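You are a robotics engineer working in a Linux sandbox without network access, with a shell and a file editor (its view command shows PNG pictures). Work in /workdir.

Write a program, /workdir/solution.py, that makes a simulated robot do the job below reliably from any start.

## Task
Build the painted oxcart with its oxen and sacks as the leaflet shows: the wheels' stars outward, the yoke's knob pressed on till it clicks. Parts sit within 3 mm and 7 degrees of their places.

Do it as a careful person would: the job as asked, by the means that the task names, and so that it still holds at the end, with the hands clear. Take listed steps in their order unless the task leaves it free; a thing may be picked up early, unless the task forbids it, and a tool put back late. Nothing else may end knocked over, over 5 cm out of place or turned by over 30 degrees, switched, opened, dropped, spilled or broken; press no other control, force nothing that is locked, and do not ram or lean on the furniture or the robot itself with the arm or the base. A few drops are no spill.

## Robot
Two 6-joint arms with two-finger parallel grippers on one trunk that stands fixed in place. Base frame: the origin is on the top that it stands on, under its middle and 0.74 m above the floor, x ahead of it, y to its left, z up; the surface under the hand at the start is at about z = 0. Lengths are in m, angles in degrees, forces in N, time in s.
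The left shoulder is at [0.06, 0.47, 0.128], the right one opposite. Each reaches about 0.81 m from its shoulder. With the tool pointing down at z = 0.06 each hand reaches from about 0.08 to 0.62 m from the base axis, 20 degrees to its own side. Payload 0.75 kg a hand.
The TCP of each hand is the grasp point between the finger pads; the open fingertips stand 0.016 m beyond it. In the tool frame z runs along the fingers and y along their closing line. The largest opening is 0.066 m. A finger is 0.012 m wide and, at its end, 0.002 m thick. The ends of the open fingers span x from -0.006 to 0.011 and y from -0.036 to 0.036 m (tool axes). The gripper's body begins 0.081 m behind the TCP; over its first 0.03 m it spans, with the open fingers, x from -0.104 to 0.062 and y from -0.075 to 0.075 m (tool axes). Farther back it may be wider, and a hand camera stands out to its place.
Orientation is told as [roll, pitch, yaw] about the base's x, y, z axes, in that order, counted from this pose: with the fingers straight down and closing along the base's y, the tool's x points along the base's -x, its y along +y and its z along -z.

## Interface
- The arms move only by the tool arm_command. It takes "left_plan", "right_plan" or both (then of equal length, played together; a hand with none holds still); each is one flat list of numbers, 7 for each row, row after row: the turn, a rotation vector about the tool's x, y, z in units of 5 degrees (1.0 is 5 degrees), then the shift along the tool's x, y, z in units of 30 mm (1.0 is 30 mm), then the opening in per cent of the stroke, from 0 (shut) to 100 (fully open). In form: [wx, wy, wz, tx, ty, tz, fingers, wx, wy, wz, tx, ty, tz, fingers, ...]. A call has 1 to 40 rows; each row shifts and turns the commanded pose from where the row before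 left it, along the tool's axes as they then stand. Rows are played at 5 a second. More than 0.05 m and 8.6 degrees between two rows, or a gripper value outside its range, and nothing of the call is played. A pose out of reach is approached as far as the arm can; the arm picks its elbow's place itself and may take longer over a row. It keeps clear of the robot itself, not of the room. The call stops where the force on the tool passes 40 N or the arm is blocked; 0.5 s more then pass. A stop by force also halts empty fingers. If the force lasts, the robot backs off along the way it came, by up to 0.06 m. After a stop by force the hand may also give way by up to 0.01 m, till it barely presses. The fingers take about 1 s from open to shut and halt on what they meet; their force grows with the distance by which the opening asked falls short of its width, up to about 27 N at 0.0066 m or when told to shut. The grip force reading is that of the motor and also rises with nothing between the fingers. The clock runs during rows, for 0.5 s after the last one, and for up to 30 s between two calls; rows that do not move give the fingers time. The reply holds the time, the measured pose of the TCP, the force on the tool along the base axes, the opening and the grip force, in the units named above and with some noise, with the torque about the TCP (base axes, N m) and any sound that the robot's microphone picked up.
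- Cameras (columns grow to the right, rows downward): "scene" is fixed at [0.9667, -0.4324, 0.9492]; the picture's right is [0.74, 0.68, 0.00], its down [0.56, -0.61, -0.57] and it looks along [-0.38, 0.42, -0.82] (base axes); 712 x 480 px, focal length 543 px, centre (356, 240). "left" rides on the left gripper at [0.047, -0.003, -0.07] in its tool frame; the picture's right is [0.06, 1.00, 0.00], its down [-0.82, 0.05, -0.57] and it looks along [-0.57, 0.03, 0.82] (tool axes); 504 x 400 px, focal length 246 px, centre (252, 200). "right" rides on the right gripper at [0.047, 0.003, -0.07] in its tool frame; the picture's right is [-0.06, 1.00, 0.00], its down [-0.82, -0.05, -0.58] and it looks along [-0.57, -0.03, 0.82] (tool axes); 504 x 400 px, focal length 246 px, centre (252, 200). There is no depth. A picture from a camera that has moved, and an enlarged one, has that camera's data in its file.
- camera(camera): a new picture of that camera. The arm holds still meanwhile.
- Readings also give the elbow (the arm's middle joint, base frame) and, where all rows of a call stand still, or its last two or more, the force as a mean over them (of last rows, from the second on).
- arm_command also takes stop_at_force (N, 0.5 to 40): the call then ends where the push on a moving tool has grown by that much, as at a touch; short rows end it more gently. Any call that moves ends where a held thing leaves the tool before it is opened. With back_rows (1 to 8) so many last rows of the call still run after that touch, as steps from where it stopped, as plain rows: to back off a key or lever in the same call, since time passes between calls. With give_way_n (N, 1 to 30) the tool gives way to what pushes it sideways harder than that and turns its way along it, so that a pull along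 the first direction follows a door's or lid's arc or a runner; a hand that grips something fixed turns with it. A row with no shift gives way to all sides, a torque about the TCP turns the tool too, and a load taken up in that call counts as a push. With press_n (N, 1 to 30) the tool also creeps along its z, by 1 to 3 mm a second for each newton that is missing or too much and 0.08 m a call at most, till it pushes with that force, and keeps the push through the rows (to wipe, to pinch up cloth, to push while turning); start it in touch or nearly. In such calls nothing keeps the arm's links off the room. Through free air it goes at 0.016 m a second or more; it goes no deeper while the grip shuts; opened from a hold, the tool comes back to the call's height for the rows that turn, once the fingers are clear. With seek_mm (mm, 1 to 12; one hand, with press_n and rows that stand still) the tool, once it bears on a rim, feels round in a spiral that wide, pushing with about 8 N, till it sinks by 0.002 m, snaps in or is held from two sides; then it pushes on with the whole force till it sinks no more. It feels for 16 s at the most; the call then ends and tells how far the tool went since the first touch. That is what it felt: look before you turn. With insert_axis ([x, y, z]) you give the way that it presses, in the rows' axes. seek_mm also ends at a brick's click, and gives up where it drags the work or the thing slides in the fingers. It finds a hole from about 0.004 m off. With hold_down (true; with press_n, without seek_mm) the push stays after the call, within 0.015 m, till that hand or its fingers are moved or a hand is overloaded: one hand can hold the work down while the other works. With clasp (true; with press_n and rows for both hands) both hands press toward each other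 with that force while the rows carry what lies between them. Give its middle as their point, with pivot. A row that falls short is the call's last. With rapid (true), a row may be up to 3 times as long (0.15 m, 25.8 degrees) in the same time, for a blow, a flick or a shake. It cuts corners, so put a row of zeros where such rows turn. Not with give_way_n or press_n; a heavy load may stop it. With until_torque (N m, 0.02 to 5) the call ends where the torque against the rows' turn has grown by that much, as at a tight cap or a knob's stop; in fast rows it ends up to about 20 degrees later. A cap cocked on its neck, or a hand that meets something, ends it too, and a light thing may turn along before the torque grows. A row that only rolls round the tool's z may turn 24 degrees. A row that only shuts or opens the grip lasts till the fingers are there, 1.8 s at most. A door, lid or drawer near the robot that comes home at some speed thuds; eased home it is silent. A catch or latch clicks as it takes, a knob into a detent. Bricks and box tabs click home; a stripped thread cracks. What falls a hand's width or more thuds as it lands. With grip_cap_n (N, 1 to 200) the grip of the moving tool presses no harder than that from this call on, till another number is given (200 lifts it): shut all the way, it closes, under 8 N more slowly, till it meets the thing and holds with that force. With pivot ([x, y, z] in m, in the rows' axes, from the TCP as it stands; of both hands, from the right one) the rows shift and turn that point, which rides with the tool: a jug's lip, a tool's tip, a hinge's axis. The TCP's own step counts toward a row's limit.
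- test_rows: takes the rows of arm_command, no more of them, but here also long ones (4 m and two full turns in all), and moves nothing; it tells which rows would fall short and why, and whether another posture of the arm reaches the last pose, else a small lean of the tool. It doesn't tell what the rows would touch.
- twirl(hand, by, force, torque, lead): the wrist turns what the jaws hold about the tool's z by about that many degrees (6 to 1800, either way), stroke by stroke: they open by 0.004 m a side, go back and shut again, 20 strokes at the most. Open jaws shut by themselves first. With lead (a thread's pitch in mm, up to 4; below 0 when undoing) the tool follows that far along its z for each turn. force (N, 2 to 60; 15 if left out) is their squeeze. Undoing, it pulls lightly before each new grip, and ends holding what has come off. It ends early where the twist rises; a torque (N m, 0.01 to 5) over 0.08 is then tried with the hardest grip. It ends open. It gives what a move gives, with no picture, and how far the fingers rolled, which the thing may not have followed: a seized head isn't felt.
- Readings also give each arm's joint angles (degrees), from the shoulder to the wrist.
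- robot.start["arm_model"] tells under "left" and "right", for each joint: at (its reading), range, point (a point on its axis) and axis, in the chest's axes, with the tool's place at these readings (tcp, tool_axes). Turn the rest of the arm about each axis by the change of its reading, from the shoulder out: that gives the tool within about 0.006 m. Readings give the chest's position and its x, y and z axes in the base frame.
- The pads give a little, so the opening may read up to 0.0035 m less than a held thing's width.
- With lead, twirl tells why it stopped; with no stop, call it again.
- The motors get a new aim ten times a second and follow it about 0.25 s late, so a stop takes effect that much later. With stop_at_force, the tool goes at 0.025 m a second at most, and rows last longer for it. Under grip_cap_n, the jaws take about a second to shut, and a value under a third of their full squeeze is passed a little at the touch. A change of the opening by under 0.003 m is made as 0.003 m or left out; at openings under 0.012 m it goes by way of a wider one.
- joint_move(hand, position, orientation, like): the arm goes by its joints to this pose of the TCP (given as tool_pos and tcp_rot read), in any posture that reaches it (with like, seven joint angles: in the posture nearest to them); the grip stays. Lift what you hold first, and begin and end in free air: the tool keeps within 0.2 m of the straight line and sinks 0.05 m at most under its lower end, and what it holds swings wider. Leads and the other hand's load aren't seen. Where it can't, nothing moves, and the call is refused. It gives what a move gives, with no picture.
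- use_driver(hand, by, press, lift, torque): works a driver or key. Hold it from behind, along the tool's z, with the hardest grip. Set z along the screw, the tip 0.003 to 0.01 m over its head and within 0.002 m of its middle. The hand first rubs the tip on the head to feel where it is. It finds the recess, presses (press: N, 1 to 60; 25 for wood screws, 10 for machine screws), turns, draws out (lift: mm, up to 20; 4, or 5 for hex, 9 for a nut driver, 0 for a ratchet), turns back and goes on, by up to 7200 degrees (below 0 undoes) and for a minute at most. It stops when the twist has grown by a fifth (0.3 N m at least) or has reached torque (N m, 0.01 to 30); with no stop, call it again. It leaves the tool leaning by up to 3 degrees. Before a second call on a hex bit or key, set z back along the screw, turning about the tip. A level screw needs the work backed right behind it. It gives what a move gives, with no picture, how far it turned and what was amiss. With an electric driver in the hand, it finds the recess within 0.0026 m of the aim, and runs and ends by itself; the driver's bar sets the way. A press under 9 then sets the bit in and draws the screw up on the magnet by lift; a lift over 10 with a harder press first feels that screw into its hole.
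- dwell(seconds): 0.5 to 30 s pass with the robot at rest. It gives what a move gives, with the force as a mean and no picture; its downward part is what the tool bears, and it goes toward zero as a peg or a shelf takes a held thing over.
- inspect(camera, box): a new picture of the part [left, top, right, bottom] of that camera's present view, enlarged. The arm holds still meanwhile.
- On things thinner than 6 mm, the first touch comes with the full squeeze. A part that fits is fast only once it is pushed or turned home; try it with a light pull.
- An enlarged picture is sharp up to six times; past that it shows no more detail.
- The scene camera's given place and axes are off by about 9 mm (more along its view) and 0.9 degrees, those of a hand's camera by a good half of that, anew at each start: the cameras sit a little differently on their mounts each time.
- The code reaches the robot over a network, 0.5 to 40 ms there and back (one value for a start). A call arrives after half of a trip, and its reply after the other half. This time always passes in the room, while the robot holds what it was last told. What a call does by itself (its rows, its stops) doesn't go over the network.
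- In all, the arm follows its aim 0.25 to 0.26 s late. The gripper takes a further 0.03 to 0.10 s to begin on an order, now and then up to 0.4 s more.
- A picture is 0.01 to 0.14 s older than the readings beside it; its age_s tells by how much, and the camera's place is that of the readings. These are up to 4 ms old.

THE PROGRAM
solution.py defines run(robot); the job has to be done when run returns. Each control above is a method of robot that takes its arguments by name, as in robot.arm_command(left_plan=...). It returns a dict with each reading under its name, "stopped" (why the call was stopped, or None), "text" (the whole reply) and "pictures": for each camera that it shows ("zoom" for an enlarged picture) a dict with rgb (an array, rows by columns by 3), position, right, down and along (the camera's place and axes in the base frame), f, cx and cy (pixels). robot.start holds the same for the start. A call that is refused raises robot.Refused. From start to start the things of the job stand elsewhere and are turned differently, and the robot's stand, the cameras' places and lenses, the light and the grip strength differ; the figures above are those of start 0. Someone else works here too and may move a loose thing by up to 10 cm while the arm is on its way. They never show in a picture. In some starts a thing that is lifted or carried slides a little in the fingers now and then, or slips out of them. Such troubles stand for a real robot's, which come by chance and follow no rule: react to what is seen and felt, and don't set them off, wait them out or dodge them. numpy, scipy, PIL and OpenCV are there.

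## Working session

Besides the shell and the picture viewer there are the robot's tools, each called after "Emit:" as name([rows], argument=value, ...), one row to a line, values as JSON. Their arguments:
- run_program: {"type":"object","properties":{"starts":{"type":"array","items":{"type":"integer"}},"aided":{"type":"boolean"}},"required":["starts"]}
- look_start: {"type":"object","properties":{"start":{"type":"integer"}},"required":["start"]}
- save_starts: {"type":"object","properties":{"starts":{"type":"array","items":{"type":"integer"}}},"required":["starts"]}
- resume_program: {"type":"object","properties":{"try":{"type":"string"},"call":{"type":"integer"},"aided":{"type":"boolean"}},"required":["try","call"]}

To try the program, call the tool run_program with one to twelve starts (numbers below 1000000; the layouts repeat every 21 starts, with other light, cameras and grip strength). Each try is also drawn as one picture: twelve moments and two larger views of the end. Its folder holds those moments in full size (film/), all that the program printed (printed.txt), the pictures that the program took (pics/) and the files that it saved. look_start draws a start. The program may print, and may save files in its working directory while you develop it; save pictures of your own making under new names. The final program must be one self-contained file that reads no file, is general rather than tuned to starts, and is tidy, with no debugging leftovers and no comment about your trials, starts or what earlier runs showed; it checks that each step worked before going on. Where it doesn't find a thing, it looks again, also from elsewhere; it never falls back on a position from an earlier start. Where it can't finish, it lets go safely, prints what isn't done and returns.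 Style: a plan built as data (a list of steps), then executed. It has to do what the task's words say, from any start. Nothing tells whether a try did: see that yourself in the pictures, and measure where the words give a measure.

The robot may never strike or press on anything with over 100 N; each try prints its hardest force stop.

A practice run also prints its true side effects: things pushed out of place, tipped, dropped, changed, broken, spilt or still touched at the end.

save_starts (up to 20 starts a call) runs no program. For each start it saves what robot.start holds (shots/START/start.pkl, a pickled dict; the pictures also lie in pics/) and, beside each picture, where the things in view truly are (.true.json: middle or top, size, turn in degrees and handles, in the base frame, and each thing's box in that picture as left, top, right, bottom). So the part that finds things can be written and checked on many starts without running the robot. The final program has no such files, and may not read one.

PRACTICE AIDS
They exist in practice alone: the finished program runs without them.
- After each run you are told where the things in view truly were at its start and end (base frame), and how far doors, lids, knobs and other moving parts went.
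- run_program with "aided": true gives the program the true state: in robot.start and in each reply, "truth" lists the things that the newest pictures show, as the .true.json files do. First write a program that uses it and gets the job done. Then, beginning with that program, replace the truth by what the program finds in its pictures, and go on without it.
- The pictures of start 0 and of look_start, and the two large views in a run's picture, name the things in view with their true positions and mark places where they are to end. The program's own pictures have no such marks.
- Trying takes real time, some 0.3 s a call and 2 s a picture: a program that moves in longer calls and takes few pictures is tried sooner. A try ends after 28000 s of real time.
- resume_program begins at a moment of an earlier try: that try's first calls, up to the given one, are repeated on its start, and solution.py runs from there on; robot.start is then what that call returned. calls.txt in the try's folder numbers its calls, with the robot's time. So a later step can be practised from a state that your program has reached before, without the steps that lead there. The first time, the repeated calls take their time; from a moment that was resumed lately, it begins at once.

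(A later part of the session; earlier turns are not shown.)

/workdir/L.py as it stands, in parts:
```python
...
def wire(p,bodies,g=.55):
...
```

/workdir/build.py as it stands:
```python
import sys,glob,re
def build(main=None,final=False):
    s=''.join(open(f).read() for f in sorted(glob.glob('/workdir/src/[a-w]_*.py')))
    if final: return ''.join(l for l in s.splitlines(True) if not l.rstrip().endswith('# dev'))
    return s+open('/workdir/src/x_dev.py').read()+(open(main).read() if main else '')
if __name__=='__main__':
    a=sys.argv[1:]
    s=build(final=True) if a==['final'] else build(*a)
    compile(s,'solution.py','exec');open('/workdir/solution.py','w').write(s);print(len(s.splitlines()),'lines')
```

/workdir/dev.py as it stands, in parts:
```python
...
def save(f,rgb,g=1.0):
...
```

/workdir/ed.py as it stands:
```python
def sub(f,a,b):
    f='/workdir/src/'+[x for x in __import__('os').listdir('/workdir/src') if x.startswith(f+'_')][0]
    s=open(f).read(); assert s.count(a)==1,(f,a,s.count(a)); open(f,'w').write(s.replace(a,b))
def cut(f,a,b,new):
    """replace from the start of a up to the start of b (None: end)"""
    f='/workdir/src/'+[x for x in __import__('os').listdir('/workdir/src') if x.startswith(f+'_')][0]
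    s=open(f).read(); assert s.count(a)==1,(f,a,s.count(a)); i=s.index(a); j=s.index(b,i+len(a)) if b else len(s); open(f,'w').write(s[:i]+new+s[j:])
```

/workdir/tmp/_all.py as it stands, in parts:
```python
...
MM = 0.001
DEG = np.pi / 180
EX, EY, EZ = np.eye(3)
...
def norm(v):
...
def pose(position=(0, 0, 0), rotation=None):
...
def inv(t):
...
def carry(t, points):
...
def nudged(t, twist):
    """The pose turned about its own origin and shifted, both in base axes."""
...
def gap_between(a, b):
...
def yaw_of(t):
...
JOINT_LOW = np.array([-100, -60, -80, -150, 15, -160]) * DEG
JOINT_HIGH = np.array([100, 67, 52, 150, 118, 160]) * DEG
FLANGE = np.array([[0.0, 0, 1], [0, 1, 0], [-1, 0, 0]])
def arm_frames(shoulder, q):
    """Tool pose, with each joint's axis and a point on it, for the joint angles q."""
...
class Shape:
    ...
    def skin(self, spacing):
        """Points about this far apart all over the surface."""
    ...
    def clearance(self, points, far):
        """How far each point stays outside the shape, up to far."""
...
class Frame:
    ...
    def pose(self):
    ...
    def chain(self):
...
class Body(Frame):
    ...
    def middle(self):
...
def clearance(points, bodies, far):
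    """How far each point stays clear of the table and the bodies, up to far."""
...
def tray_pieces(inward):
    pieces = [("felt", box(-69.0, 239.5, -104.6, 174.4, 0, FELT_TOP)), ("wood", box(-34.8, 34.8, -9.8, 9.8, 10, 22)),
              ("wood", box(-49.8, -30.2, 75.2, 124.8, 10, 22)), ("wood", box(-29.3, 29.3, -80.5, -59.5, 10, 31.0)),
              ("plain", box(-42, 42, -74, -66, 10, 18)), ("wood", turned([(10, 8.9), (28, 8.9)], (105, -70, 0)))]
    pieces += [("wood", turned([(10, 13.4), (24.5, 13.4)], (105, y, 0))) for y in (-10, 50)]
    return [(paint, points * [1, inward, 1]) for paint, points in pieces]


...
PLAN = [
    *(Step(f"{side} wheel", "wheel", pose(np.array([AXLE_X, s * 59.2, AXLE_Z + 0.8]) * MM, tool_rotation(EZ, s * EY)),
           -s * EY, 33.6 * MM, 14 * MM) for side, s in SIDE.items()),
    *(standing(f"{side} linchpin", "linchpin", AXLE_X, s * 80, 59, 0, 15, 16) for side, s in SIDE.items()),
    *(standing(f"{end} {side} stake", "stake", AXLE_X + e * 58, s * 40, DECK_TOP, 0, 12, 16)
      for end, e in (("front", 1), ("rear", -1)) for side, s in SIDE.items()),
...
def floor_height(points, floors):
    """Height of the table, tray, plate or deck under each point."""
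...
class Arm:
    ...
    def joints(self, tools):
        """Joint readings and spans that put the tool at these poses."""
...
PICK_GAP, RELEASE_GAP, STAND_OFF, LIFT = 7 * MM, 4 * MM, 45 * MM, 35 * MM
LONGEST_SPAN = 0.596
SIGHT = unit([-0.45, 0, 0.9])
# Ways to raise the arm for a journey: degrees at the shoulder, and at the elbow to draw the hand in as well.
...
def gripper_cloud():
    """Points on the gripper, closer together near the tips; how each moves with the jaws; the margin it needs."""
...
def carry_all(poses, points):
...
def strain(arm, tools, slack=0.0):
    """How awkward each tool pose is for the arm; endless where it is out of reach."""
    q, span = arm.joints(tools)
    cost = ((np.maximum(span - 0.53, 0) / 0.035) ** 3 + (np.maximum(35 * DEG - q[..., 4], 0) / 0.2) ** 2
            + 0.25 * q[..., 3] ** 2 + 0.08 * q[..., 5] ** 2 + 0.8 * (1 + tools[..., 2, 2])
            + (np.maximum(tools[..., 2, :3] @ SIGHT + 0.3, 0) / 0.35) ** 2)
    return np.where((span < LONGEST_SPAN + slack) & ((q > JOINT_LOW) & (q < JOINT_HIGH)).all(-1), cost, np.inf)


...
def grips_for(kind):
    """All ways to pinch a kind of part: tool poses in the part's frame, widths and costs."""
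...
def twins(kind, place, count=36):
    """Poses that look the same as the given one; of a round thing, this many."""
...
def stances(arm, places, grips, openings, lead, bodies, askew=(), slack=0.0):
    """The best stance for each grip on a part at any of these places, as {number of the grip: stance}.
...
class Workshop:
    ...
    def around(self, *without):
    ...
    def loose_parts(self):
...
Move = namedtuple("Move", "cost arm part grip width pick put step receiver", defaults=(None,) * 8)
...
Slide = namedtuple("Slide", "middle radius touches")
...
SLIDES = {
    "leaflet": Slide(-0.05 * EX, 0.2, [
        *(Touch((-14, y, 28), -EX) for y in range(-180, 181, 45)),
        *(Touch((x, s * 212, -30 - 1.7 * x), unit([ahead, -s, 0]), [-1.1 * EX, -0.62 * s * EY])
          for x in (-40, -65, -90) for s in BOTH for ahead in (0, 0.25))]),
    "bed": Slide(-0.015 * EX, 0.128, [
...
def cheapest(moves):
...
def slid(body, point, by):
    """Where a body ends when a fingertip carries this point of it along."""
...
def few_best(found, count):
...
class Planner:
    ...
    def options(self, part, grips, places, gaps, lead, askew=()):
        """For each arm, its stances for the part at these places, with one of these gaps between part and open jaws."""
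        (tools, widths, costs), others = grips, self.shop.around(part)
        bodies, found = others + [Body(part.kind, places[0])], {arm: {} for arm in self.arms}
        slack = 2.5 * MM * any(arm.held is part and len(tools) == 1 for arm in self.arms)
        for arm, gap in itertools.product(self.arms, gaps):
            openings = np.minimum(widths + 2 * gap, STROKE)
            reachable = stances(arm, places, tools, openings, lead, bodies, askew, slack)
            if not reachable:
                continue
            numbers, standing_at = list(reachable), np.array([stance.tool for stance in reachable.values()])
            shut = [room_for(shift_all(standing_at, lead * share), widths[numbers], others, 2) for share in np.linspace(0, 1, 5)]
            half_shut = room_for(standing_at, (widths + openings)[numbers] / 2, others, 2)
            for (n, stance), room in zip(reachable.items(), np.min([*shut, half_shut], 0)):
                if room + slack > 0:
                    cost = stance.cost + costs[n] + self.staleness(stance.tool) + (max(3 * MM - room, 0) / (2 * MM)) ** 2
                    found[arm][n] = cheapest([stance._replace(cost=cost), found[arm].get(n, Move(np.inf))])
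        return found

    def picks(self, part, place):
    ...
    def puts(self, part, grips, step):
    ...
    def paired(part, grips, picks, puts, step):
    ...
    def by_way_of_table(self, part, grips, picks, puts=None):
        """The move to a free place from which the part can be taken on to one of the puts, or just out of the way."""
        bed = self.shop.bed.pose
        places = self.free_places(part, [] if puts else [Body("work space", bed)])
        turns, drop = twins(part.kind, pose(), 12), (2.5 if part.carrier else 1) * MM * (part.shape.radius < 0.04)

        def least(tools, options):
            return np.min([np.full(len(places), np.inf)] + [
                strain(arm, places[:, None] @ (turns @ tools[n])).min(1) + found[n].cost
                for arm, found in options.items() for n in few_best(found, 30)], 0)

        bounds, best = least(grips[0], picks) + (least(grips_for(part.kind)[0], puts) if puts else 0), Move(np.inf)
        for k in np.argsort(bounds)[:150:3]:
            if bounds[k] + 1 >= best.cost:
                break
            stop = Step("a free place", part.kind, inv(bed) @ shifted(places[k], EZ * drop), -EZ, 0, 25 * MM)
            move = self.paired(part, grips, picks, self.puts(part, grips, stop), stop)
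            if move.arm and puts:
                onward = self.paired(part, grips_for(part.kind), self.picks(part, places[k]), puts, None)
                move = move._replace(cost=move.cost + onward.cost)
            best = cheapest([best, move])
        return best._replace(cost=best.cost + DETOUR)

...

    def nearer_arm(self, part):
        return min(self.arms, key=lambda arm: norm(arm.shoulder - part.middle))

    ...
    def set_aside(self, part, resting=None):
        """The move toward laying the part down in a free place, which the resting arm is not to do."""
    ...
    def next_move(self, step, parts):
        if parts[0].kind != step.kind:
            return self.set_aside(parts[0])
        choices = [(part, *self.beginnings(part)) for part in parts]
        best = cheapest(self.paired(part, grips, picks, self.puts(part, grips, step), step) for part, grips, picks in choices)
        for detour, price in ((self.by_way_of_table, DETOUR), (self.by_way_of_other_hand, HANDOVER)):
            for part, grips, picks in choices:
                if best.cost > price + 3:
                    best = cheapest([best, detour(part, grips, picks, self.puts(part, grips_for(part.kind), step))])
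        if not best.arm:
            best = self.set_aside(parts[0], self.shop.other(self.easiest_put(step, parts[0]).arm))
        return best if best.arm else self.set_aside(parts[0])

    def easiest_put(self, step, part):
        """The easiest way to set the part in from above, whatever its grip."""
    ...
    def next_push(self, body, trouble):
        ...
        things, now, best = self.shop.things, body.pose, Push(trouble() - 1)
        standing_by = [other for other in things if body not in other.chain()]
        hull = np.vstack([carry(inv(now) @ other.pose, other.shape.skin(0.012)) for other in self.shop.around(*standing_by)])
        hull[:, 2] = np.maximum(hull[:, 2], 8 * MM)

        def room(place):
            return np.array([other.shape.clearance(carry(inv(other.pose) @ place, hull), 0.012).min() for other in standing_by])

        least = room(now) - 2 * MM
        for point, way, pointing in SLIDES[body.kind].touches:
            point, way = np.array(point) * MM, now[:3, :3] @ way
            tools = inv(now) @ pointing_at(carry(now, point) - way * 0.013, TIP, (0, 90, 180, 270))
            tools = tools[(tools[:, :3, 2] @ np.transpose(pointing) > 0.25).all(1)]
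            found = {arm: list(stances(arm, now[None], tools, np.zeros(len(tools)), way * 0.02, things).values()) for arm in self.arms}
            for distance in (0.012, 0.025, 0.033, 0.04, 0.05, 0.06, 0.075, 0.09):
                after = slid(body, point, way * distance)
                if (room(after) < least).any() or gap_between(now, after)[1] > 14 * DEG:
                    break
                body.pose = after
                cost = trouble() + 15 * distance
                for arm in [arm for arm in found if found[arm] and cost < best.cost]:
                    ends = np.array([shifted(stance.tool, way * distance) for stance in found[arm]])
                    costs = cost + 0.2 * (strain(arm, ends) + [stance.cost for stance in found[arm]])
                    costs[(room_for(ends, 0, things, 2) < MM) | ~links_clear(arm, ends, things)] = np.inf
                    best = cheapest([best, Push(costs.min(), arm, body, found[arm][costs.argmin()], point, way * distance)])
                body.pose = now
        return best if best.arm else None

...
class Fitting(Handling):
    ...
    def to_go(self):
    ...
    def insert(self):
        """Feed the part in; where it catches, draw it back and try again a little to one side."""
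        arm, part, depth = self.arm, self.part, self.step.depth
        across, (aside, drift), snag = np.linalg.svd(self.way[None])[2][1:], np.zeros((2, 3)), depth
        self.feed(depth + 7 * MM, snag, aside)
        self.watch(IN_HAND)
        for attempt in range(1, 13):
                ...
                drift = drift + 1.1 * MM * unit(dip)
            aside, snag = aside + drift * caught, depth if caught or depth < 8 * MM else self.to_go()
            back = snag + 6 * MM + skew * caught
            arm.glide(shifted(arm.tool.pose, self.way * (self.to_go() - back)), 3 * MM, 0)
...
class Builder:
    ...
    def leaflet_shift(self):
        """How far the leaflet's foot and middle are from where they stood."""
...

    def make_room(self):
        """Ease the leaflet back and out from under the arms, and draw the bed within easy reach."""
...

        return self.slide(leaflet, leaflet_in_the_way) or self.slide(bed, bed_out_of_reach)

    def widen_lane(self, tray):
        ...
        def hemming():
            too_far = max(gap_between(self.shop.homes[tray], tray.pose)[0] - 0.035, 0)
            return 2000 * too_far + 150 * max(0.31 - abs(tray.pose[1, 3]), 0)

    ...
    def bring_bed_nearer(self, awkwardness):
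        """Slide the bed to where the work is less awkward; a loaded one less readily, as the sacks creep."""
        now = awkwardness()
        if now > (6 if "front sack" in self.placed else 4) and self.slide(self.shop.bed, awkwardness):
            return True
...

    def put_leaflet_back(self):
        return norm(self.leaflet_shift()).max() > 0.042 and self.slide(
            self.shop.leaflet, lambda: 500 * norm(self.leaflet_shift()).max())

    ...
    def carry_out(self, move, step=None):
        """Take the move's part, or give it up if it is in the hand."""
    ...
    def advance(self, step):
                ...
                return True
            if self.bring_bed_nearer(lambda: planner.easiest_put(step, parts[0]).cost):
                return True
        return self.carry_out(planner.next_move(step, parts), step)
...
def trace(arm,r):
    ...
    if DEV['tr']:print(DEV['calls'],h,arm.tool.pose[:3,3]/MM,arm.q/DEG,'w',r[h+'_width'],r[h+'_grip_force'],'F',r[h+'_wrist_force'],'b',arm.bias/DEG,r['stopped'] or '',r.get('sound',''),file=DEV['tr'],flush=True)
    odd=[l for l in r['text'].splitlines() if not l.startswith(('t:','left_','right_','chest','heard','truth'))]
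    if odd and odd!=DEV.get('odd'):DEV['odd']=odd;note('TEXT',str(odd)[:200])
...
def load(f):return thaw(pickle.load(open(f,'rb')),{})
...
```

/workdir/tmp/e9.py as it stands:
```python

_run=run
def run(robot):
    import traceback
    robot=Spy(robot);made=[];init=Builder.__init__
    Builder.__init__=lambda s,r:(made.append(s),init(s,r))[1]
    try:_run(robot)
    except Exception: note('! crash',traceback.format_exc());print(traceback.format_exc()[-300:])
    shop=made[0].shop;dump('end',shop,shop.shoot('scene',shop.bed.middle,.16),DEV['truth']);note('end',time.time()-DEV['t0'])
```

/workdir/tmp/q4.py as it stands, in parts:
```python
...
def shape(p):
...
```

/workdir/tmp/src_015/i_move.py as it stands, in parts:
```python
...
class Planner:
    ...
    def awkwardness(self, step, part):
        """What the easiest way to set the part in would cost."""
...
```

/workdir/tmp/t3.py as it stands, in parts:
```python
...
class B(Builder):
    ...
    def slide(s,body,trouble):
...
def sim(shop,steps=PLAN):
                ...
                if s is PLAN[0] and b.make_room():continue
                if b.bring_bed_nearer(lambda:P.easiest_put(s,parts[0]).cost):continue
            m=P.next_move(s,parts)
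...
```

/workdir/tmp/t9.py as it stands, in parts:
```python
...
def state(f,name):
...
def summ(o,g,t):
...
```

```bash
cd /workdir && cat > tmp/b5.py <<'E'
from L import *
import re
st=pickle.load(open('shots/15/start.pkl','rb'));m=st['arm_model']['right'];print([j['range'] for j in m['joints']] if 'joints' in m else m.keys())
pts,sl,mg=gripper_cloud()
def near(q):
    T,ax,P=arm_frames((0,0,.128),np.array(q)*DEG);c=carry(T,pts)
    def seg(a,b):
        t=np.clip((c-a)@(b-a)/((b-a)@(b-a)),0,1);d=norm(c-a-np.outer(t,b-a));return round(d.min()*1000),(pts[d.argmin()]*1000).round(),round(c[d.argmin(),2]*1000)
    return seg(np.zeros(3),P[1]),seg(P[1],P[2]),round(norm(P[4]-P[1])*1000)
for q in ([65.77,-9.96,62.9,-57.2,66.73,146.46],[62.68,-4.09,64.79,-61.64,61.49,150.78],[61.04,-4.43,64.95,-64.43,60.68,151.97]):print(near(q))
rows=[]
for f in glob.glob('runs/0[123]*/trace.txt'):
    for l in open(f,errors='ignore'):
        a=re.findall(r'\[([^\]]*)\]',l)
        if len(a)<4:continue
        q=np.array(a[1].split(),float)
        if len(q)==6 and q[2]>45:rows.append((f[5:-10],q,np.array(a[3].split(),float)))
by={}
for f,q,b in rows:by.setdefault(f,[]).append((q,b))
for f,v in by.items():
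    q,b=max(v,key=lambda t:t[0][2]);n=near(q);print(f,q.round(),n[0][0],n[1][0],abs(b).max())
shop=load('tmp/lay8.pkl')[0];arm=shop.arms['right'];p=[p for p in shop.things if p.kind=='yoke'][0];g=grips_for('yoke');JOINT_HIGH[2]=80*DEG
s=stances(arm,twins('yoke',p.pose),g[0],g[1]+2*PICK_GAP,LIFT*EZ,shop.floors+[p])
for n in few_best(s,8):q=arm.joints(s[n].tool)[0]/DEG;n_=near(q);print(round(s[n].cost,1),q.round(),n_[0][0],n_[1][0])
E
./py tmp/b5.py | cut -c1-170
```

```text
dict_keys(['at', 'range', 'point', 'axis', 'slides', 'tcp', 'tool_axes'])
((115, array([ 14., -75., -94.]), 111), (116, array([ 14., -75., -94.]), 111), 199)
((116, array([ 14., -75., -94.]), 89), (122, array([ 14., -75., -94.]), 89), 189)
((121, array([ 14., -75., -94.]), 88), (127, array([ 14., -75., -94.]), 88), 189)
017_start10 [ 19. -20.  59. -39.  35.  67.] 174 166 0.68
032_start16 [-34. -27.  48. -30.  69.   6.] 166 161 0.22
017_start0 [ -0. -30.  65. -24.  31.  49.] 139 140 0.36
014_start1 [-49. -10.  50.  -9.  50. -17.] 175 175 0.31
032_start15 [ 62.  -5.  66. -64.  61. 151.] 114 120 2.48
032_start20 [ -3. -26.  60.  -2.  35.  -5.] 151 151 0.54
017_start7 [-39. -27.  49. -28.  67.   5.] 163 160 0.33
032_start11 [  7. -25.  59.  -7.  37.  11.] 152 152 1.03
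017_start4 [-34. -17.  54. -10.  34.  13.] 188 188 1.14
017_start12 [ 28. -34.  68. -29.  34.  69.] 130 127 0.41
011_start4 [ 18.  -4.  46.  28.  36. -68.] 233 210 0.46
032_start14 [ -37.   -4.   56.  100.   29. -129.] 200 184 0.4
015_start7 [-24. -12.  56. -33.  55.  31.] 146 146 0.23
017_start6 [ -5. -26.  59.   7.  35.  -8.] 156 156 0.65
032_start8 [ -9.  -4.  48. -24.  70.  51.] 160 158 0.21
017_start1 [-12.  -4.  47. -27.  69.  49.] 165 162 0.21
032_start19 [-21. -25.  67.  58.  36. -96.] 144 133 0.4
015_start1 [-12.  -4.  47. -27.  69.  50.] 165 162 0.22
017_start8 [ -8.  -5.  48. -24.  70.  51.] 160 157 0.35
015_start4 [-30. -19.  62. -34.  52.  22.] 121 122 0.29
015_start17 [ 19.  -3.  47.  29.  36. -72.] 226 208 0.42
032_start13 [  45.    5.   48. -111.   39.  -39.] 240 218 0.39
032_start1 [-12.  -4.  47. -27.  69.  49.] 164 162 0.47
2.4 [ 56.  -9.  63. -55.  37.  16.] 160 155
2.7 [ 49. -15.  68. -60.  25.  12.] 136 129
```

```bash
cd /workdir && W=100 ./S 32 19 | grep -a linchpin; cat > tmp/s6.py <<'E'
from L import *
for f in sorted(glob.glob('runs/032_start19/look*.pkl'))[30:60]:
    shop,arm,P,marks,parts,tr=load(f)
    if parts and parts[0].kind=='linchpin' and arm.hand=='right':
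        print(f,parts[0].pose[:3,3],carry(inv(shop.floors[2].pose),parts[0].middle)/MM,[t['centre'] for t in tr if t['name']=='linchpin']);save('tmp/m1.png',np.hstack([wire(P[1],[shop.floors[2]]),P[2].rgb[40:440,150:550]])[::1,::1]);break
E
./py tmp/s6.py
```

```text
431 L44 PUT left linchpin L 0.41: 1.2 => 4d -0.8 -0.5 1.0
499 L51 PUT right linchpin R 0.83: 0.3 => 3d -0.6 0.1 0.7
runs/032_start19/look049.pkl [ 0.56 -0.35  0.01] [105.38 -70.09  27.22] [[0.566, -0.356, 0.027], [0.389, 0.117, 0.074]]
```

View /workdir/tmp/m1.png

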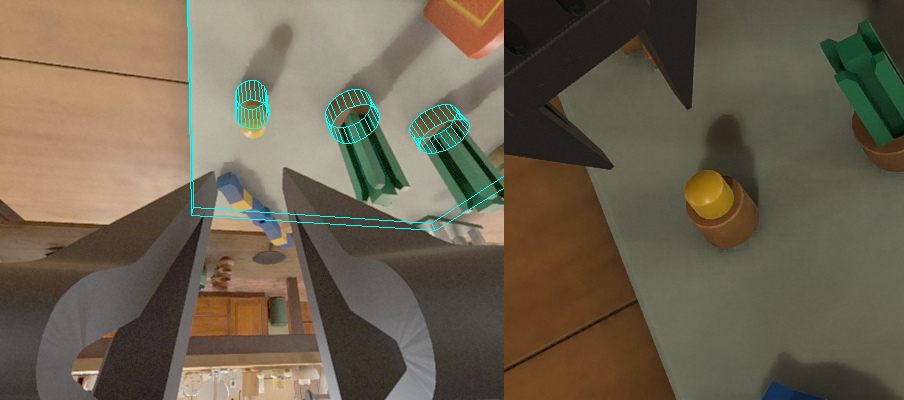

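```bash
cd /workdir && cat > tmp/p1.py <<'E'
from ed import *
sub('a',"[100, 67, 52, 150, 118, 160]","[100, 67, 68, 150, 118, 160]")
sub('c',"[(10, 8.9), (28, 8.9)]","[(10, 8.9), (27, 8.9)]")
sub('g','LONGEST_SPAN = 0.596\n','''LONGEST_SPAN, BASE_RADIUS = 0.596, 0.135
PALM_ENDS = np.array([[0, -75, -88], [0, 75, -88], [-104, 0, -115], [60, 0, -80]]) * MM
''')
sub('g','''    return np.where((span < LONGEST_SPAN + slack) & ((q > JOINT_LOW) & (q < JOINT_HIGH)).all(-1), cost, np.inf)
''','''    clear_of_base = norm((carry_all(tools, PALM_ENDS) - arm.shoulder)[..., :2]).min(-1) > BASE_RADIUS
    return np.where(clear_of_base & (span < LONGEST_SPAN + slack) & ((q > JOINT_LOW) & (q < JOINT_HIGH)).all(-1), cost, np.inf)
''')
sub('i','if room + slack > 0:','if room + slack > -1.5 * MM:')
sub('i','''        bounds, best = least(grips[0], picks) + (least(grips_for(part.kind)[0], puts) if puts else 0), Move(np.inf)
''','''        middles, crowding = carry_all(places, part.shape.middle[None])[:, 0], np.zeros(len(places))
        for other in self.shop.loose_parts() if not puts else []:
            crowding += 3 * np.exp(-(norm(middles - other.middle) / (0.05 + part.shape.radius)) ** 4)
        bounds = crowding + least(grips[0], picks) + (least(grips_for(part.kind)[0], puts) if puts else 0)
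        best = Move(np.inf)
''')
sub('i','''            best = cheapest([best, move])
        return best._replace''','''            best = cheapest([best, move._replace(cost=move.cost + crowding[k])])
        return best._replace''')
sub('i','''        best = cheapest(self.paired(part, grips, picks, self.puts(part, grips, step), step) for part, grips, picks in choices)
''','''        neighbours = [part for part in self.shop.loose_parts() if part not in parts]
        if neighbours and not any(any(picks.values()) for _, _, picks in choices):
            return self.set_aside(min(neighbours, key=lambda part: norm(part.middle - parts[0].middle) - part.shape.radius))
        best = cheapest(self.paired(part, grips, picks, self.puts(part, grips, step), step) for part, grips, picks in choices)
''')
sub('j','''            aside, snag = aside + drift * caught, depth if caught or depth < 8 * MM else self.to_go()
''','''            aside, snag = aside + drift * caught, depth if caught or depth < 8 * MM or attempt % 3 == 0 else self.to_go()
''')
cut('k','        now = awkwardness()\n','    def put_leaflet_back','''        return awkwardness() > (6 if "front sack" in self.placed else 4) and self.slide(self.shop.bed, awkwardness)

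''')
sub('k','max(0.31 - abs','max(0.28 - abs')
sub('k','''        return self.slide(leaflet, leaflet_in_the_way) or self.slide(bed, bed_out_of_reach)
''','''        return (self.slide(leaflet, leaflet_in_the_way) or any(map(self.widen_lane, self.shop.floors[1:]))
                or self.slide(bed, bed_out_of_reach))
''')
E
./py tmp/p1.py; (./py tmp/t3.py 3 8 9 > tmp/o1.txt 2>&1 & ./py tmp/t3.py 11 19 15 > tmp/o2.txt 2>&1; wait; cat tmp/o1.txt tmp/o2.txt)
```

```text
3  H9 blaR0+0> l(-33,-3) b(-75,-2) whiR1+0> b(3,33) blaR2+3> knoL4+0> lf28 85
8  l(-1,-90) l(-25,1) l(0,-25) b(-33,1) whiR1+0> b(3,-40) b(-0,-25) blaL2+4 yokR6+1 l(0,90) lf34 55
9  l(2,-60) l(-25,-0) b(-25,2) b(-40,6) b(-6,-90) whiR2+0> b(6,90) blaL4+4 b(-6,-90) yokR5+5 b(6,90) knoL5+0> l(13,58) lf14 75
11  l(-2,-90) l(-3,-90) l(-25,1) t(-0,-40) b(-60,-1) b(-9,-59) yokR0+0> b(0,90) H8 whiL0+0> H17 whiR0+7 blaL5+2 b(-12,0) H13 l(-1,90) l(0,90) lf20 125
19  l(-39,-8) l(5,-50) b(-89,11) b(2,-50) whiR9+0> whiR1+5 blaL1+0> b(-2,60) yokR7+5 knoL1+0> l(8,49) lf17 79
15  l(-33,-1) b(-60,6) whiR5+2 yokR6+2 knoL2+0> lf28 43
```

```bash
cd /workdir && cat > tmp/b3.py <<'E'
import sys;sys.path.insert(0,'tmp')
from t9 import *
shop,P,s=state(11,'white ox')
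print(shop.bed.pose[:3,3],yaw_of(shop.bed.pose)/DEG,carry(shop.floors[2].pose,shop.floors[2].shape.corners[0])[:,:2].ravel())
p=[p for p in shop.loose_parts() if p.kind==s.kind][0];g=grips_for(s.kind)
B=shop.bed.pose
for yaw in (-10,0,10,20):
  o=[]
  for dy in (0,-.02,-.04,-.06):
    shop.bed.pose=nudged(B,np.array([0,0,yaw*DEG,0,dy,0]));o.append(P.easiest_put(s,p).cost)
  print(yaw,np.array(o))
E
./py tmp/b3.py
```

```text
 l(-2,-90) l(-3,-90) l(-25,1) t(-0,-40) b(-60,-1) b(-9,-59) yokR0+0>
[0.5  0.05 0.  ] -0.21119894147298163 [ 0.37 -0.37  0.37 -0.37  0.39 -0.09  0.39 -0.09  0.68 -0.38  0.68 -0.38  0.69 -0.1   0.69 -0.1 ]
-10 [29.75 28.43  9.28  5.88]
0 [30.1  30.01 28.72  8.15]
10 [29.5  30.79 30.17 28.89]
20 [28.66 29.92 31.22 30.17]
```

```bash
cd /workdir && cat > tmp/p1.py <<'E'
from ed import *
cut('k','    def make_room(self):','        return (self.slide(leaflet','''    def leaflet_too_far_back(self):
        return 2500 * max(-self.leaflet_shift()[:, 0].min() - 0.033, 0)

    def make_room(self):
        """Ease the leaflet back and out from under the arms, and draw the bed within easy reach."""
        bed, leaflet = self.shop.bed, self.shop.leaflet

        def leaflet_in_the_way():
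            aside = max(abs(leaflet.middle[1]) - 0.03, 0)
            return self.leaflet_too_far_back() + 90 * leaflet.pose[0, 3] + 70 * aside + 100 * leaflet.pose[1, 0] ** 2

        def bed_out_of_reach():
            far = max(bed.pose[0, 3] - 0.4, 0)
            return 120 * far + 800 * far ** 2 + (400 + 12000 * far) * bed.pose[1, 3] ** 2 + 40 * bed.pose[1, 0] ** 2

''')
sub('k','lambda: 500 * norm(self.leaflet_shift()).max())','lambda: 500 * norm(self.leaflet_shift()).max() + self.leaflet_too_far_back())')
E
./py tmp/p1.py; (./py tmp/t3.py 9 16 > tmp/o1.txt 2>&1 & ./py tmp/t3.py 11 13 > tmp/o2.txt 2>&1; wait; cat tmp/o1.txt tmp/o2.txt)
cat > tmp/e12.py <<'E'
PLAN[:]=[s for s in PLAN if s.name=='front sack']
E
sed -n '2,$p' tmp/e9.py >> tmp/e12.py; python3 build.py tmp/e12.py
```

```text
9  l(2,-60) l(-33,-1) b(-25,2) b(-40,6) b(-2,-33) b(-12,-74) whiR2+0> b(-2,75) blaL4+3 b(1,-40) yokR2+1> yokR9+4 knoL5+0> knoL1+6 l(-1,60) lf28 120
16  l(-33,-4) l(6,-60) b(-90,0) b(-12,-2) whiR1+0> blaL0+0> b(1,-12) yokR5+6 l(-5,60) lf27 62
11  l(-2,-90) l(-3,-90) l(-25,1) t(-0,-40) b(-60,-1) b(-6,-40) b(-2,-12) b(40,-5) b(0,75) H8 whiL0+0> H17 whiR0+7 blaL2+0> H11 l(-0,90) l(1,90) lf17 145
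13  l(-9,-90) l(-33,3) l(-0,-25) b(-47,16) b(-13,-38) b(13,59) b(-5,-60) b(-1,-12) b(7,60) b(-11,4) gatR3+3 whiR1+1> l(1,90) lf36 72
2370 lines
```

Emit:
run_program(starts=[11], aided=true)

```text
start 11: the program ran to its end; ended at 516 s after 515 calls; force stops 0; side effects: none; picture: runs/034_start11/film.png
truly, at the start (base frame, m): oxcart bed middle [0.553, 0.109, 0.056], turned 92.0 degrees; oxcart wheel middle [0.465, -0.309, 0.061], turned -90.0 degrees; linchpin middle [0.386, -0.221, 0.015], turned 179.0 degrees; grooved stake middle [0.57, -0.245, 0.045], turned 90.0 degrees; grooved stake middle [0.57, -0.185, 0.045], turned 90.0 degrees; cart side middle [0.465, -0.235, 0.034], turned -180.0 degrees; cart gate middle [0.425, -0.135, 0.04], turned 90.0 degrees; toy coffee sack middle [0.566, -0.07, 0.044], turned 127.0 degrees; white ox middle [0.689, -0.103, 0.05], turned 178.0 degrees; oxcart wheel middle [0.473, 0.488, 0.061], turned -86.0 degrees; linchpin middle [0.468, 0.317, 0.025], turned -99.0 degrees; grooved stake middle [0.581, 0.43, 0.045], turned 93.0 degrees; grooved stake middle [0.584, 0.37, 0.045], turned 93.0 degrees; cart side middle [0.477, 0.415, 0.034], turned -177.0 degrees; cart gate middle [0.442, 0.313, 0.04], turned 93.0 degrees; toy coffee sack middle [0.494, 0.25, 0.044], turned -89.0 degrees
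truly, at the end (base frame, m): oxcart bed middle [0.496, 0.05, 0.056], turned 80.0 degrees; oxcart wheel middle [0.459, -0.343, 0.061], turned -91.0 degrees; linchpin middle [0.386, -0.221, 0.015], turned 179.0 degrees; grooved stake middle [0.568, -0.286, 0.045], turned 87.0 degrees; grooved stake middle [0.571, -0.226, 0.045], turned 87.0 degrees; cart side middle [0.464, -0.269, 0.034], turned 176.0 degrees; cart gate middle [0.43, -0.167, 0.04], turned 87.0 degrees; toy coffee sack middle [0.574, -0.11, 0.044], turned 123.0 degrees; white ox middle [0.694, -0.15, 0.05], turned 175.0 degrees; oxcart wheel middle [0.473, 0.488, 0.061], turned -87.0 degrees; linchpin middle [0.468, 0.317, 0.025], turned -99.0 degrees; grooved stake middle [0.581, 0.43, 0.045], turned 93.0 degrees; grooved stake middle [0.584, 0.37, 0.045], turned 93.0 degrees; cart side middle [0.477, 0.415, 0.034], turned -177.0 degrees; cart gate middle [0.442, 0.313, 0.04], turned 93.0 degrees; toy coffee sack middle [0.448, 0.057, 0.126], turned -109.0 degrees
The oxcart is built.
```

```bash
cd /workdir && cat > PU <<'E'
#!/bin/sh
awk '/! push/{if(l)print "->",l; l=""; printf "%s ", substr($0,1,80)} /   push/{n=split($0,a,"[");l=a[n]} END{if(l)print "->",l}' runs/$1_*start$2/out.txt | tr -s ' '
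E
chmod +x PU; ./PU 034 11; grep -a "TEXT\|journey\|! sack\|TROUBLE\|lost" runs/034_start11/out.txt | cut -c1-200 | head -12
```

```text
[120 162] ! push leaflet left [-40. 212. 38.] [ -2.16 -89.97 -0. ] 37.47 [-0. -> -3.03 -19.97 -90.24]
[154 192] ! push leaflet left [-40. 212. 38.] [ -6.83 -89.74 -0.01] 30.3 [-0.5 -> -5.71 -38.05 -166.86]
[184 213] ! push leaflet left [-90. 212. 123.] [ 7.32 -59.55 0. ] 30.55 [-0. -> -5.99 -39.33 -174.13]
[200 226] ! push leaflet left [-90. 212. 123.] [ 8.86 -74.47 0. ] 31.23 [-0. -> -6.3 -40.28 -193.39]
[218 240] ! push leaflet right [ -90. -212. 123.] [ 9.24 23.23 -0. ] 30.94 [-0 -> -5.66 -35.59 -167.96]
[241 263] ! push right tray right [105. 63.4 19. ] [ -0.17 -40. -0.01] 2.9 -> -3.24 -1.29 -34.28]
[267 285] ! push bed right [-69. -72. 57.] [-59.98 -1.36 -0. ] 34.8 [ 0.14 -> -14.19 -43.67 -8.48]
[297 312] ! push bed left [-15. 88. 10.] [-11.34 -48.7 -0.01] 23.11 [ 0.04 - -> -16.46 -51.98 -58.38]
[328 350] ! push bed left [-142. 88. 10.] [ -3.14 -11.58 -0. ] 22.67 [ 0.0 -> -14.59 -50.39 -65.17]
[350 370] ! push bed left [-69. 72. 57.] [-11.68 2.75 0. ] 20.41 [-0.05 - -> -11.73 -58.02 -58.76]
[447 457] ! push leaflet right [ -40. -212. 38.] [11.22 89.3 -0.01] 43.26 [-0 -> -1.62 -37.45 -76.94]
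[477 484] ! push leaflet right [ -90. -212. 123.] [ 3.83 74.9 -0.01] 14.5 [-0. -> -0.28 -25.26 -0.95]
[1 1] TEXT ["left joints allow a turn about the tool's z of: [210.0, -130.0]"]
[2 6] TEXT ["left joints allow a turn about the tool's z of: [170.0, -170.0]"]
[3 8] TEXT ["right joints allow a turn about the tool's z of: [170.0, -170.0]"]
[13 16] TEXT ["left joints allow a turn about the tool's z of: [180.0, -160.0]"]
[22 25] TEXT ["left joints allow a turn about the tool's z of: [300.0, -40.0]"]
[25 34] TEXT ["left joints allow a turn about the tool's z of: [60.0, -280.0]"]
[28 42] TEXT ["left joints allow a turn about the tool's z of: [310.0, -40.0]"]
[31 45] TEXT ["left joints allow a turn about the tool's z of: [260.0, -90.0]"]
[34 51] TEXT ["left joints allow a turn about the tool's z of: [170.0, -170.0]"]
[35 56] TEXT ["right joints allow a turn about the tool's z of: [180.0, -160.0]"]
[44 66] TEXT ["right joints allow a turn about the tool's z of: [310.0, -30.0]"]
[47 72] TEXT ["right joints allow a turn about the tool's z of: [150.0, -190.0]"]
```

```bash
cd /workdir && cat > tmp/p1.py <<'E'
from ed import *
sub('i','Slide(-0.05 * EX, 0.2, [','Slide(-0.08 * EX, 0.2, [')
sub('i','for x in (-40, -65, -90) for s','for x in (-65, -90, -105) for s')
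sub('x',"('t:','left_','right_',","('t:','left','right',")
s=open('/workdir/tmp/t3.py').read()
s=s.replace("if b.bring_bed_nearer(lambda:P.easiest_put(s,parts[0]).cost):continue","c=P.easiest_put(s,parts[0]).cost;at=shop.bed.pose\n                if b.bring_bed_nearer(lambda:P.easiest_put(s,parts[0]).cost):b.o+=f'{s.kind[:3]}{c:.0f}@{at[0,3]*100:.0f},{at[1,3]*100:.0f},{yaw_of(at)/DEG:.0f}';continue")
open('/workdir/tmp/t3.py','w').write(s)
E
./py tmp/p1.py; (./py tmp/t3.py 11 > tmp/o1.txt 2>&1 & ./py tmp/t3.py 9 > tmp/o2.txt 2>&1; wait; cat tmp/o1.txt tmp/o2.txt)
```

```text
11  l(-2,-90) l(-3,-90) l(-25,1) t(-0,-40) b(-60,-1) b(-9,-59) b(-12,0) b(-2,90)whi29@48,5,1 H8 whiL0+0> H17 blaL2+0> b(-10,-49)yok27@50,12,-11 b(59,-12)yok11@49,7,-11 b(-37,15)yok8@53,5,-22 yokR5+2 knoL5+4 l(0,90) l(3,90) lf25 163
9  l(2,-60) l(-33,-1) b(-25,2) b(-40,6) b(-3,-40) b(6,32) b(-4,-60)whi29@49,2,-4 whiR2+0> b(5,75)bla30@49,-4,-4 blaL4+2 b(-5,-75)yok13@50,4,-4 yokR5+4 knoL5+0> knoL3+5 l(1,60) lf28 90
```

```bash
cd /workdir && cat > tmp/p1.py <<'E'
from ed import *
sub('i','least = room(now) - 2 * MM','least = np.minimum(room(now) - 1.5 * MM, [(2 if other is self.shop.leaflet else 9) * MM for other in standing_by])')
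E
./py tmp/p1.py; (./py tmp/t3.py 11 13 > tmp/o1.txt 2>&1 & ./py tmp/t3.py 9 19 5 > tmp/o2.txt 2>&1; wait; cat tmp/o1.txt tmp/o2.txt)
```

```text
11  l(-2,-90) l(-3,-90) l(-25,1) t(-0,-40) b(-60,-1) b(-7,-49) b(-12,2) b(8,75)whi29@47,5,-6 H8 whiL0+0> H16 blaL2+0> b(-12,1)yok13@48,13,-6 yokR0+0> yokL5+5 l(0,90) l(-2,90) lf33 149
13  l(-9,-90) l(-40,4) l(0,-25) b(-57,19) b(-16,-47) b(10,49)sta28@45,2,169 b(-4,-50)sid8@45,6,176 b(-1,-12)gat11@44,1,176 gatR3+5 b(40,-5)whi8@44,1,173 whiR2+4 b(0,40)bla8@47,-1,180 l(22,87) lf39 72
9  l(2,-60) l(-33,-1) b(-33,2) b(-59,10) b(-2,-40) whiR2+0> whiR1+5 blaL4+4 b(-3,-60)yok8@48,0,-3 yokR5+2 knoL5+0> knoL4+6 l(1,40) lf37 92
19  l(-49,-9) l(4,-50) b(-89,11) b(2,-50) whiR9+0> blaL1+0> yokR5+4 knoL1+0> l(-3,50) lf31 66
5  l(-33,-0) b(-75,7) b(-12,1) b(-2,-33)whi8@40,2,177 blaL2+0> lf33 57
```

```bash
cd /workdir && cat > tmp/b3.py <<'E'
import sys;sys.path.insert(0,'tmp')
from t9 import *
shop,P,s=state(11,'white ox');b=shop.bed;now=b.pose
by=[o for o in shop.things if b not in o.chain()]
hull=np.vstack([carry(inv(now)@o.pose,o.shape.skin(.012)) for o in shop.around(*by)]);hull[:,2]=np.maximum(hull[:,2],.008)
p=[p for p in shop.loose_parts() if p.kind==s.kind][0]
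for x in (-142,-75,-15,60):
  for d in (.025,.04,.05):
    a=slid(b,np.array([x,88,10])*MM,-now[:3,1]*d);b.pose=a;c=P.easiest_put(s,p).cost;b.pose=now
    print(x,d,a[:2,3]/MM,round(yaw_of(a)/DEG),round(c),[(o.kind,round(r/MM)) for o in by for r in [o.shape.clearance(carry(inv(o.pose)@a,hull),.012).min()] if r<.012])
E
./py tmp/b3.py
```

```text
 l(-2,-90) l(-3,-90) l(-25,1) t(-0,-40) b(-60,-1) b(-7,-49) b(-12,2)
-142 0.025 [479.94  39.99] -2 29 [('yoke', 1)]
-142 0.04 [482.85  32.05] 1 29 [('yoke', 0)]
-142 0.05 [484.69  26.94] 3 30 [('yoke', 0)]
-75 0.025 [477.26  32.88] -3 28 [('leaflet', 9), ('yoke', -1)]
-75 0.04 [478.85  20.45] -1 10 [('yoke', 0)]
-75 0.05 [479.93  12.26] 0 9 [('yoke', -1)]
-15 0.025 [472.01  29.13] -6 9 [('leaflet', 1), ('yoke', -1)]
-15 0.04 [470.38  14.22] -6 6 [('right tray', 11), ('leaflet', -1), ('yoke', 0)]
-15 0.05 [469.3    4.28] -6 5 [('right tray', 1), ('leaflet', -1), ('yoke', 0)]
60 0.025 [466.87  33.75] -10 8 [('leaflet', -1), ('yoke', -1)]
60 0.04 [462.14  21.88] -12 5 [('right tray', 3), ('leaflet', -7), ('yoke', -1)]
60 0.05 [458.98  14.07] -14 4 [('right tray', -2), ('leaflet', -8), ('yoke', -3)]
```

```bash
cd /workdir && cat > tmp/p1.py <<'E'
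from ed import *
cut('i','        def room(place):','        for point, way, pointing','''        def squeeze(place):
            """Grows as the body comes near other things; it may brush the leaflet."""
            room = np.array([other.shape.clearance(carry(inv(other.pose) @ place, hull), 0.012).min() for other in standing_by])
            return np.sum(((0.012 - room) / [0.011 if other is self.shop.leaflet else 0.005 for other in standing_by]) ** 4)

        at_first = squeeze(now)
''')
sub('i','''                if (room(after) < least).any() or gap_between(now, after)[1] > 14 * DEG:
''','''                tighter = max(squeeze(after) - at_first, 0)
                if tighter > 4 or gap_between(now, after)[1] > 14 * DEG:
''')
sub('i','cost = trouble() + 15 * distance','cost = trouble() + 15 * distance + tighter')
sub('i','''    def nearer_arm(self, part):''','''    def clear_lane(self):
        """The move that takes away a part lying on the table close beside the bed, so that the bed can slide."""
        lane = [Body("work space", self.shop.bed.pose)]
        return cheapest(self.set_aside(part) for part in self.shop.loose_parts()
                        if not floor_height(part.middle, self.shop.floors) and clearance(part.middle, lane, MM) < 0)

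    def nearer_arm(self, part):''')
sub('k','''            if self.bring_bed_nearer(lambda: planner.easiest_put(step, parts[0]).cost):
''','''            if planner.easiest_put(step, parts[0]).cost > 12 and (clearing := planner.clear_lane()).arm:
                return self.carry_out(clearing, step)
            if self.bring_bed_nearer(lambda: planner.easiest_put(step, parts[0]).cost):
''')
E
./py tmp/p1.py; (./py tmp/t3.py 11 7 > tmp/o1.txt 2>&1 & ./py tmp/t3.py 9 13 > tmp/o2.txt 2>&1; wait; cat tmp/o1.txt tmp/o2.txt)
```

```text
11  l(-2,-90) l(-3,-90) l(-25,1) t(-0,-40) b(-75,-2) b(-11,-59) b(-25,1) b(-0,90)whi27@46,5,0 H8 whiL0+0> whiL1+6 blaL2+0> yokR0+0> yokL4+2 l(0,90) l(-1,75) lf43 148
7  l(-33,1) l(1,-40) b(-75,2) b(3,-33) whiR4+2 blaL1+0> yokR4+3 l(-0,40) lf32 36
9  l(2,-60) l(-33,-1) b(-50,3) b(-59,12) b(-9,-90)whi28@47,4,-6 whiR2+0> b(-6,50)bla7@48,-3,7 b(7,-60)yok11@48,2,7 yokR5+2 knoL5+0> l(1,50) lf35 84
13  l(-9,-90) l(-40,4) l(0,-25) b(-71,24) b(-19,-57) b(7,39)sta6@43,2,171 b(-2,-33)sid4@43,5,176 b(-1,75)gat28@44,2,-179 b(1,-40)sac5@44,10,-179 b(1,-60)whi8@44,6,-179 b(-10,59)bla8@45,1,-170 l(22,87) lf39 96
```

```bash
cd /workdir && cat > tmp/p1.py <<'E'
from ed import *
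sub('i','''        return cheapest(self.set_aside(part) for part in self.shop.loose_parts()
                        if not floor_height(part.middle, self.shop.floors) and clearance(part.middle, lane, MM) < 0)
''','''        return cheapest(self.set_aside(part) for part in self.shop.loose_parts()
                        if not floor_height(part.middle, self.shop.floors)
                        and clearance(carry(part.pose, part.shape.points) + 0.02 * EZ, lane, MM).min() < 0)
''')
E
./py tmp/p1.py; (./py tmp/t3.py 11 0 1 2 4 > tmp/o1.txt 2>&1 & ./py tmp/t3.py 6 8 10 12 14 17 > tmp/o2.txt 2>&1; wait; cat tmp/o1.txt tmp/o2.txt); python3 build.py tmp/e12.py
```

```text
11  l(-2,-90) l(-3,-90) l(-25,1) t(-0,-40) b(-75,-2) b(-11,-59) b(-25,1) b(-0,90)whi27@46,5,0 H8 whiL0+0> whiL1+6 blaL2+0> yokR0+0> yokL4+2 l(0,90) l(-1,75) lf43 149
0  H8 sacR0+1> l(-33,-2) b(-75,1) b(4,-33) whiR5+4 lf32 31
1  l(3,-90) l(-33,-0) b(-90,3) b(-25,-3) whiR0+0> knoL1+0> l(2,90) lf25 47
2  l(-33,-1) b(-75,3) whiR2+0> yokR7+2 lf32 37
4  l(-33,1) l(0,-40) b(-90,5) yokR5+2 l(8,32) lf33 39
6  l(-33,2) b(-90,-1) blaL2+0> knoL1+0> lf33 34
8  l(-1,-90) l(-33,1) l(1,-25) b(-33,1) whiR1+0> b(-1,-50) yokR6+1 l(-2,90) lf41 34
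10  l(-0,-90) l(-33,1) b(-75,-5) b(-33,2) whiR2+0> blaL3+0> l(-3,75) l(-1,12) lf38 35
12  l(1,-75) l(-33,0) b(-90,-2) b(-10,-74) whiR1+0> knoL2+0> l(-3,60) lf41 47
14  l(-33,1) l(-0,-40) b(-73,-16) b(-10,49) blaL0+0> knoL0+0> l(0,40) lf28 53
17  l(-33,-1) b(-75,-3) lf32 23
2382 lines
```

```bash
cd /workdir && cat >> tmp/b3.py <<'E'
y=[p for p in shop.loose_parts() if p.kind=='yoke'][0];print(y.middle,carry(inv(now),y.middle),yaw_of(y.pose)/DEG,floor_height(y.middle,shop.floors));summ(P.picks(y,y.pose),0,'pick');print(P.clear_lane().cost)
E
sed -i 's/for x in (-142,-75,-15,60)/for x in (-15,60)/' tmp/b3.py; ./py tmp/b3.py
```

```text
 l(-2,-90) l(-3,-90) l(-25,1) t(-0,-40) b(-75,-2) b(-11,-59) b(-25,1)
-15 0.025 [457.32  22.49] 0 7 [('leaflet', -2), ('yoke', -1)]
-15 0.04 [457.34   7.49] 0 5 [('leaflet', -2), ('yoke', -1)]
-15 0.05 [457.35  -2.51] 0 4 [('right tray', 4), ('leaflet', -2), ('yoke', 0)]
60 0.025 [451.71  26.52] -4 6 [('leaflet', -7), ('yoke', 0)]
60 0.04 [448.3  14.2] -6 4 [('right tray', 11), ('leaflet', -9), ('yoke', -1)]
60 0.05 [446.02   6.09] -8 3 [('right tray', -2), ('leaflet', -13), ('yoke', -3)]
[ 0.47 -0.11  0.02] [ 0.01 -0.16  0.02] 91.9666969882198 0.01
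    pick left 0 
    pick right 294 75:0.2 195:0.2 78:0.3 192:0.3 198:0.3 72:0.3 87:0.4 183:0.4 [-0.01  0.35 -0.94]
inf
```

```bash
cd /workdir && cat > tmp/p1.py <<'E'
from ed import *
cut('i','    def clear_lane(self):','    def nearer_arm','''    def clear_lane(self):
        """The move that takes away a part lying close beside the bed, so that the bed can slide."""
        bed = self.shop.bed
        return cheapest(self.set_aside(part) for part in self.shop.loose_parts()
                        if bed.shape.clearance(carry(inv(bed.pose) @ part.pose, part.shape.points), 0.03).min() < 0.025)

''')
E
./py tmp/p1.py; ./py tmp/t3.py 11; python3 build.py tmp/e12.py
```

```text
11  l(-2,-90) l(-3,-90) l(-25,1) t(-0,-40) b(-75,-2) b(-11,-59) b(-25,1) b(-0,90)whi27@46,5,0 H8 whiL0+0> whiL1+6 blaL2+0> yokR0+0> yokL4+2 l(0,90) l(-1,75) lf43 143
2381 lines
```

Emit:
run_program(starts=[12], aided=true)

```text
start 12: the program ran to its end; ended at 418 s after 418 calls; force stops 0; side effects: none; picture: runs/035_start12/film.png
truly, at the start (base frame, m): oxcart bed middle [0.498, 0.082, 0.056], turned 92.0 degrees; oxcart wheel middle [0.391, -0.352, 0.061], turned -95.0 degrees; linchpin middle [0.496, -0.356, 0.027], turned 86.0 degrees; grooved stake middle [0.501, -0.296, 0.045], turned 86.0 degrees; grooved stake middle [0.505, -0.237, 0.045], turned 86.0 degrees; cart side middle [0.397, -0.279, 0.034], turned 176.0 degrees; cart gate middle [0.364, -0.176, 0.04], turned 86.0 degrees; toy coffee sack middle [0.445, -0.202, 0.044], turned 72.0 degrees; white ox middle [0.583, -0.137, 0.05], turned -9.0 degrees; oxcart wheel middle [0.387, 0.455, 0.061], turned -76.0 degrees; linchpin middle [0.585, 0.499, 0.025], turned -118.0 degrees; grooved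 stake middle [0.504, 0.419, 0.045], turned 104.0 degrees; grooved stake middle [0.518, 0.361, 0.045], turned 104.0 degrees; cart side middle [0.404, 0.384, 0.034], turned -166.0 degrees; cart gate middle [0.389, 0.277, 0.04], turned 104.0 degrees; toy coffee sack middle [0.532, 0.192, 0.025], turned -56.0 degrees
truly, at the end (base frame, m): oxcart bed middle [0.402, 0.014, 0.056], turned 85.0 degrees; oxcart wheel middle [0.391, -0.352, 0.061], turned -95.0 degrees; linchpin middle [0.496, -0.356, 0.027], turned 86.0 degrees; grooved stake middle [0.501, -0.296, 0.045], turned 86.0 degrees; grooved stake middle [0.505, -0.237, 0.045], turned 86.0 degrees; cart side middle [0.397, -0.279, 0.034], turned 176.0 degrees; cart gate middle [0.364, -0.176, 0.04], turned 86.0 degrees; toy coffee sack middle [0.445, -0.202, 0.044], turned 72.0 degrees; white ox middle [0.583, -0.137, 0.05], turned -9.0 degrees; oxcart wheel middle [0.387, 0.455, 0.061], turned -76.0 degrees; linchpin middle [0.585, 0.499, 0.025], turned -118.0 degrees; grooved stake middle [0.504, 0.419, 0.045], turned 104.0 degrees; grooved stake middle [0.518, 0.361, 0.045], turned 104.0 degrees; cart side middle [0.404, 0.384, 0.034], turned -166.0 degrees; cart gate middle [0.389, 0.277, 0.04], turned 104.0 degrees; toy coffee sack middle [0.354, 0.019, 0.126], turned -96.0 degrees
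The oxcart is built.
```

```bash
cd /workdir && python3 - <<'E'
s=open('/workdir/tmp/t3.py').read()
s=s.replace("                if b.bring_bed_nearer(lambda:P.easiest_put(s,parts[0]).cost):b.o","                if c>12 and (m:=P.clear_lane()).arm and m.step:m.part.pose=shop.bed.pose@m.step.place;b.o+=' clear';continue\n                if b.bring_bed_nearer(lambda:P.easiest_put(s,parts[0]).cost):b.o")
open('/workdir/tmp/t3.py','w').write(s)
E
./PU 035 12; grep -a "TEXT\|journey\|! sack\|TROUBLE\|lost" runs/035_start12/out.txt | cut -c1-200 | head; python3 build.py tmp/e9.py; rm -rf tmp/src_036; cp -r src tmp/src_036
```

```text
[121 143] ! push leaflet left [-65. 212. 80.5] [ 1.02 -89.99 0. ] 25.73 [ -> -1.41 -12.76 -87.81]
[155 172] ! push leaflet left [-14. 135. 28.] [-25. 0.38 0. ] 22.7 [-0.0 -> 1.78 -28.25 -84.23]
[175 190] ! push bed left [ -6. -30. 78.] [-49.98 -1.36 -0. ] 17.79 [-0.08 - -> -2.9 -46.89 3.48]
[221 235] ! push bed left [ -6. -30. 78.] [-49.99 1.13 -0. ] 5.68 [ 0.05 -0 -> -5.88 -95.44 7.62]
[266 276] ! push bed left [-15. 88. 10.] [ -5.45 -74.8 -0.01] 1.48 [ 0.02 -0 -> -6.75 -95.63 -67.6 ]
[386 387] ! push leaflet right [ -90. -212. 123.] [-1.36 74.99 -0.02] 26.4 [-0. -> 0.49 -37.11 -14.66]
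[206 222] ! lost sack
[211 228] ! journey miss 12.99 2.04 [ 0.1   2.61 -0.51 -0.42 -0.1  -0.01] [ 0.04 -1.16  0.17 -0.03  0.17  0.09]
[250 260] ! lost sack
[381 379] ! sack [-47.53   0.3   92.21]
2381 lines
```

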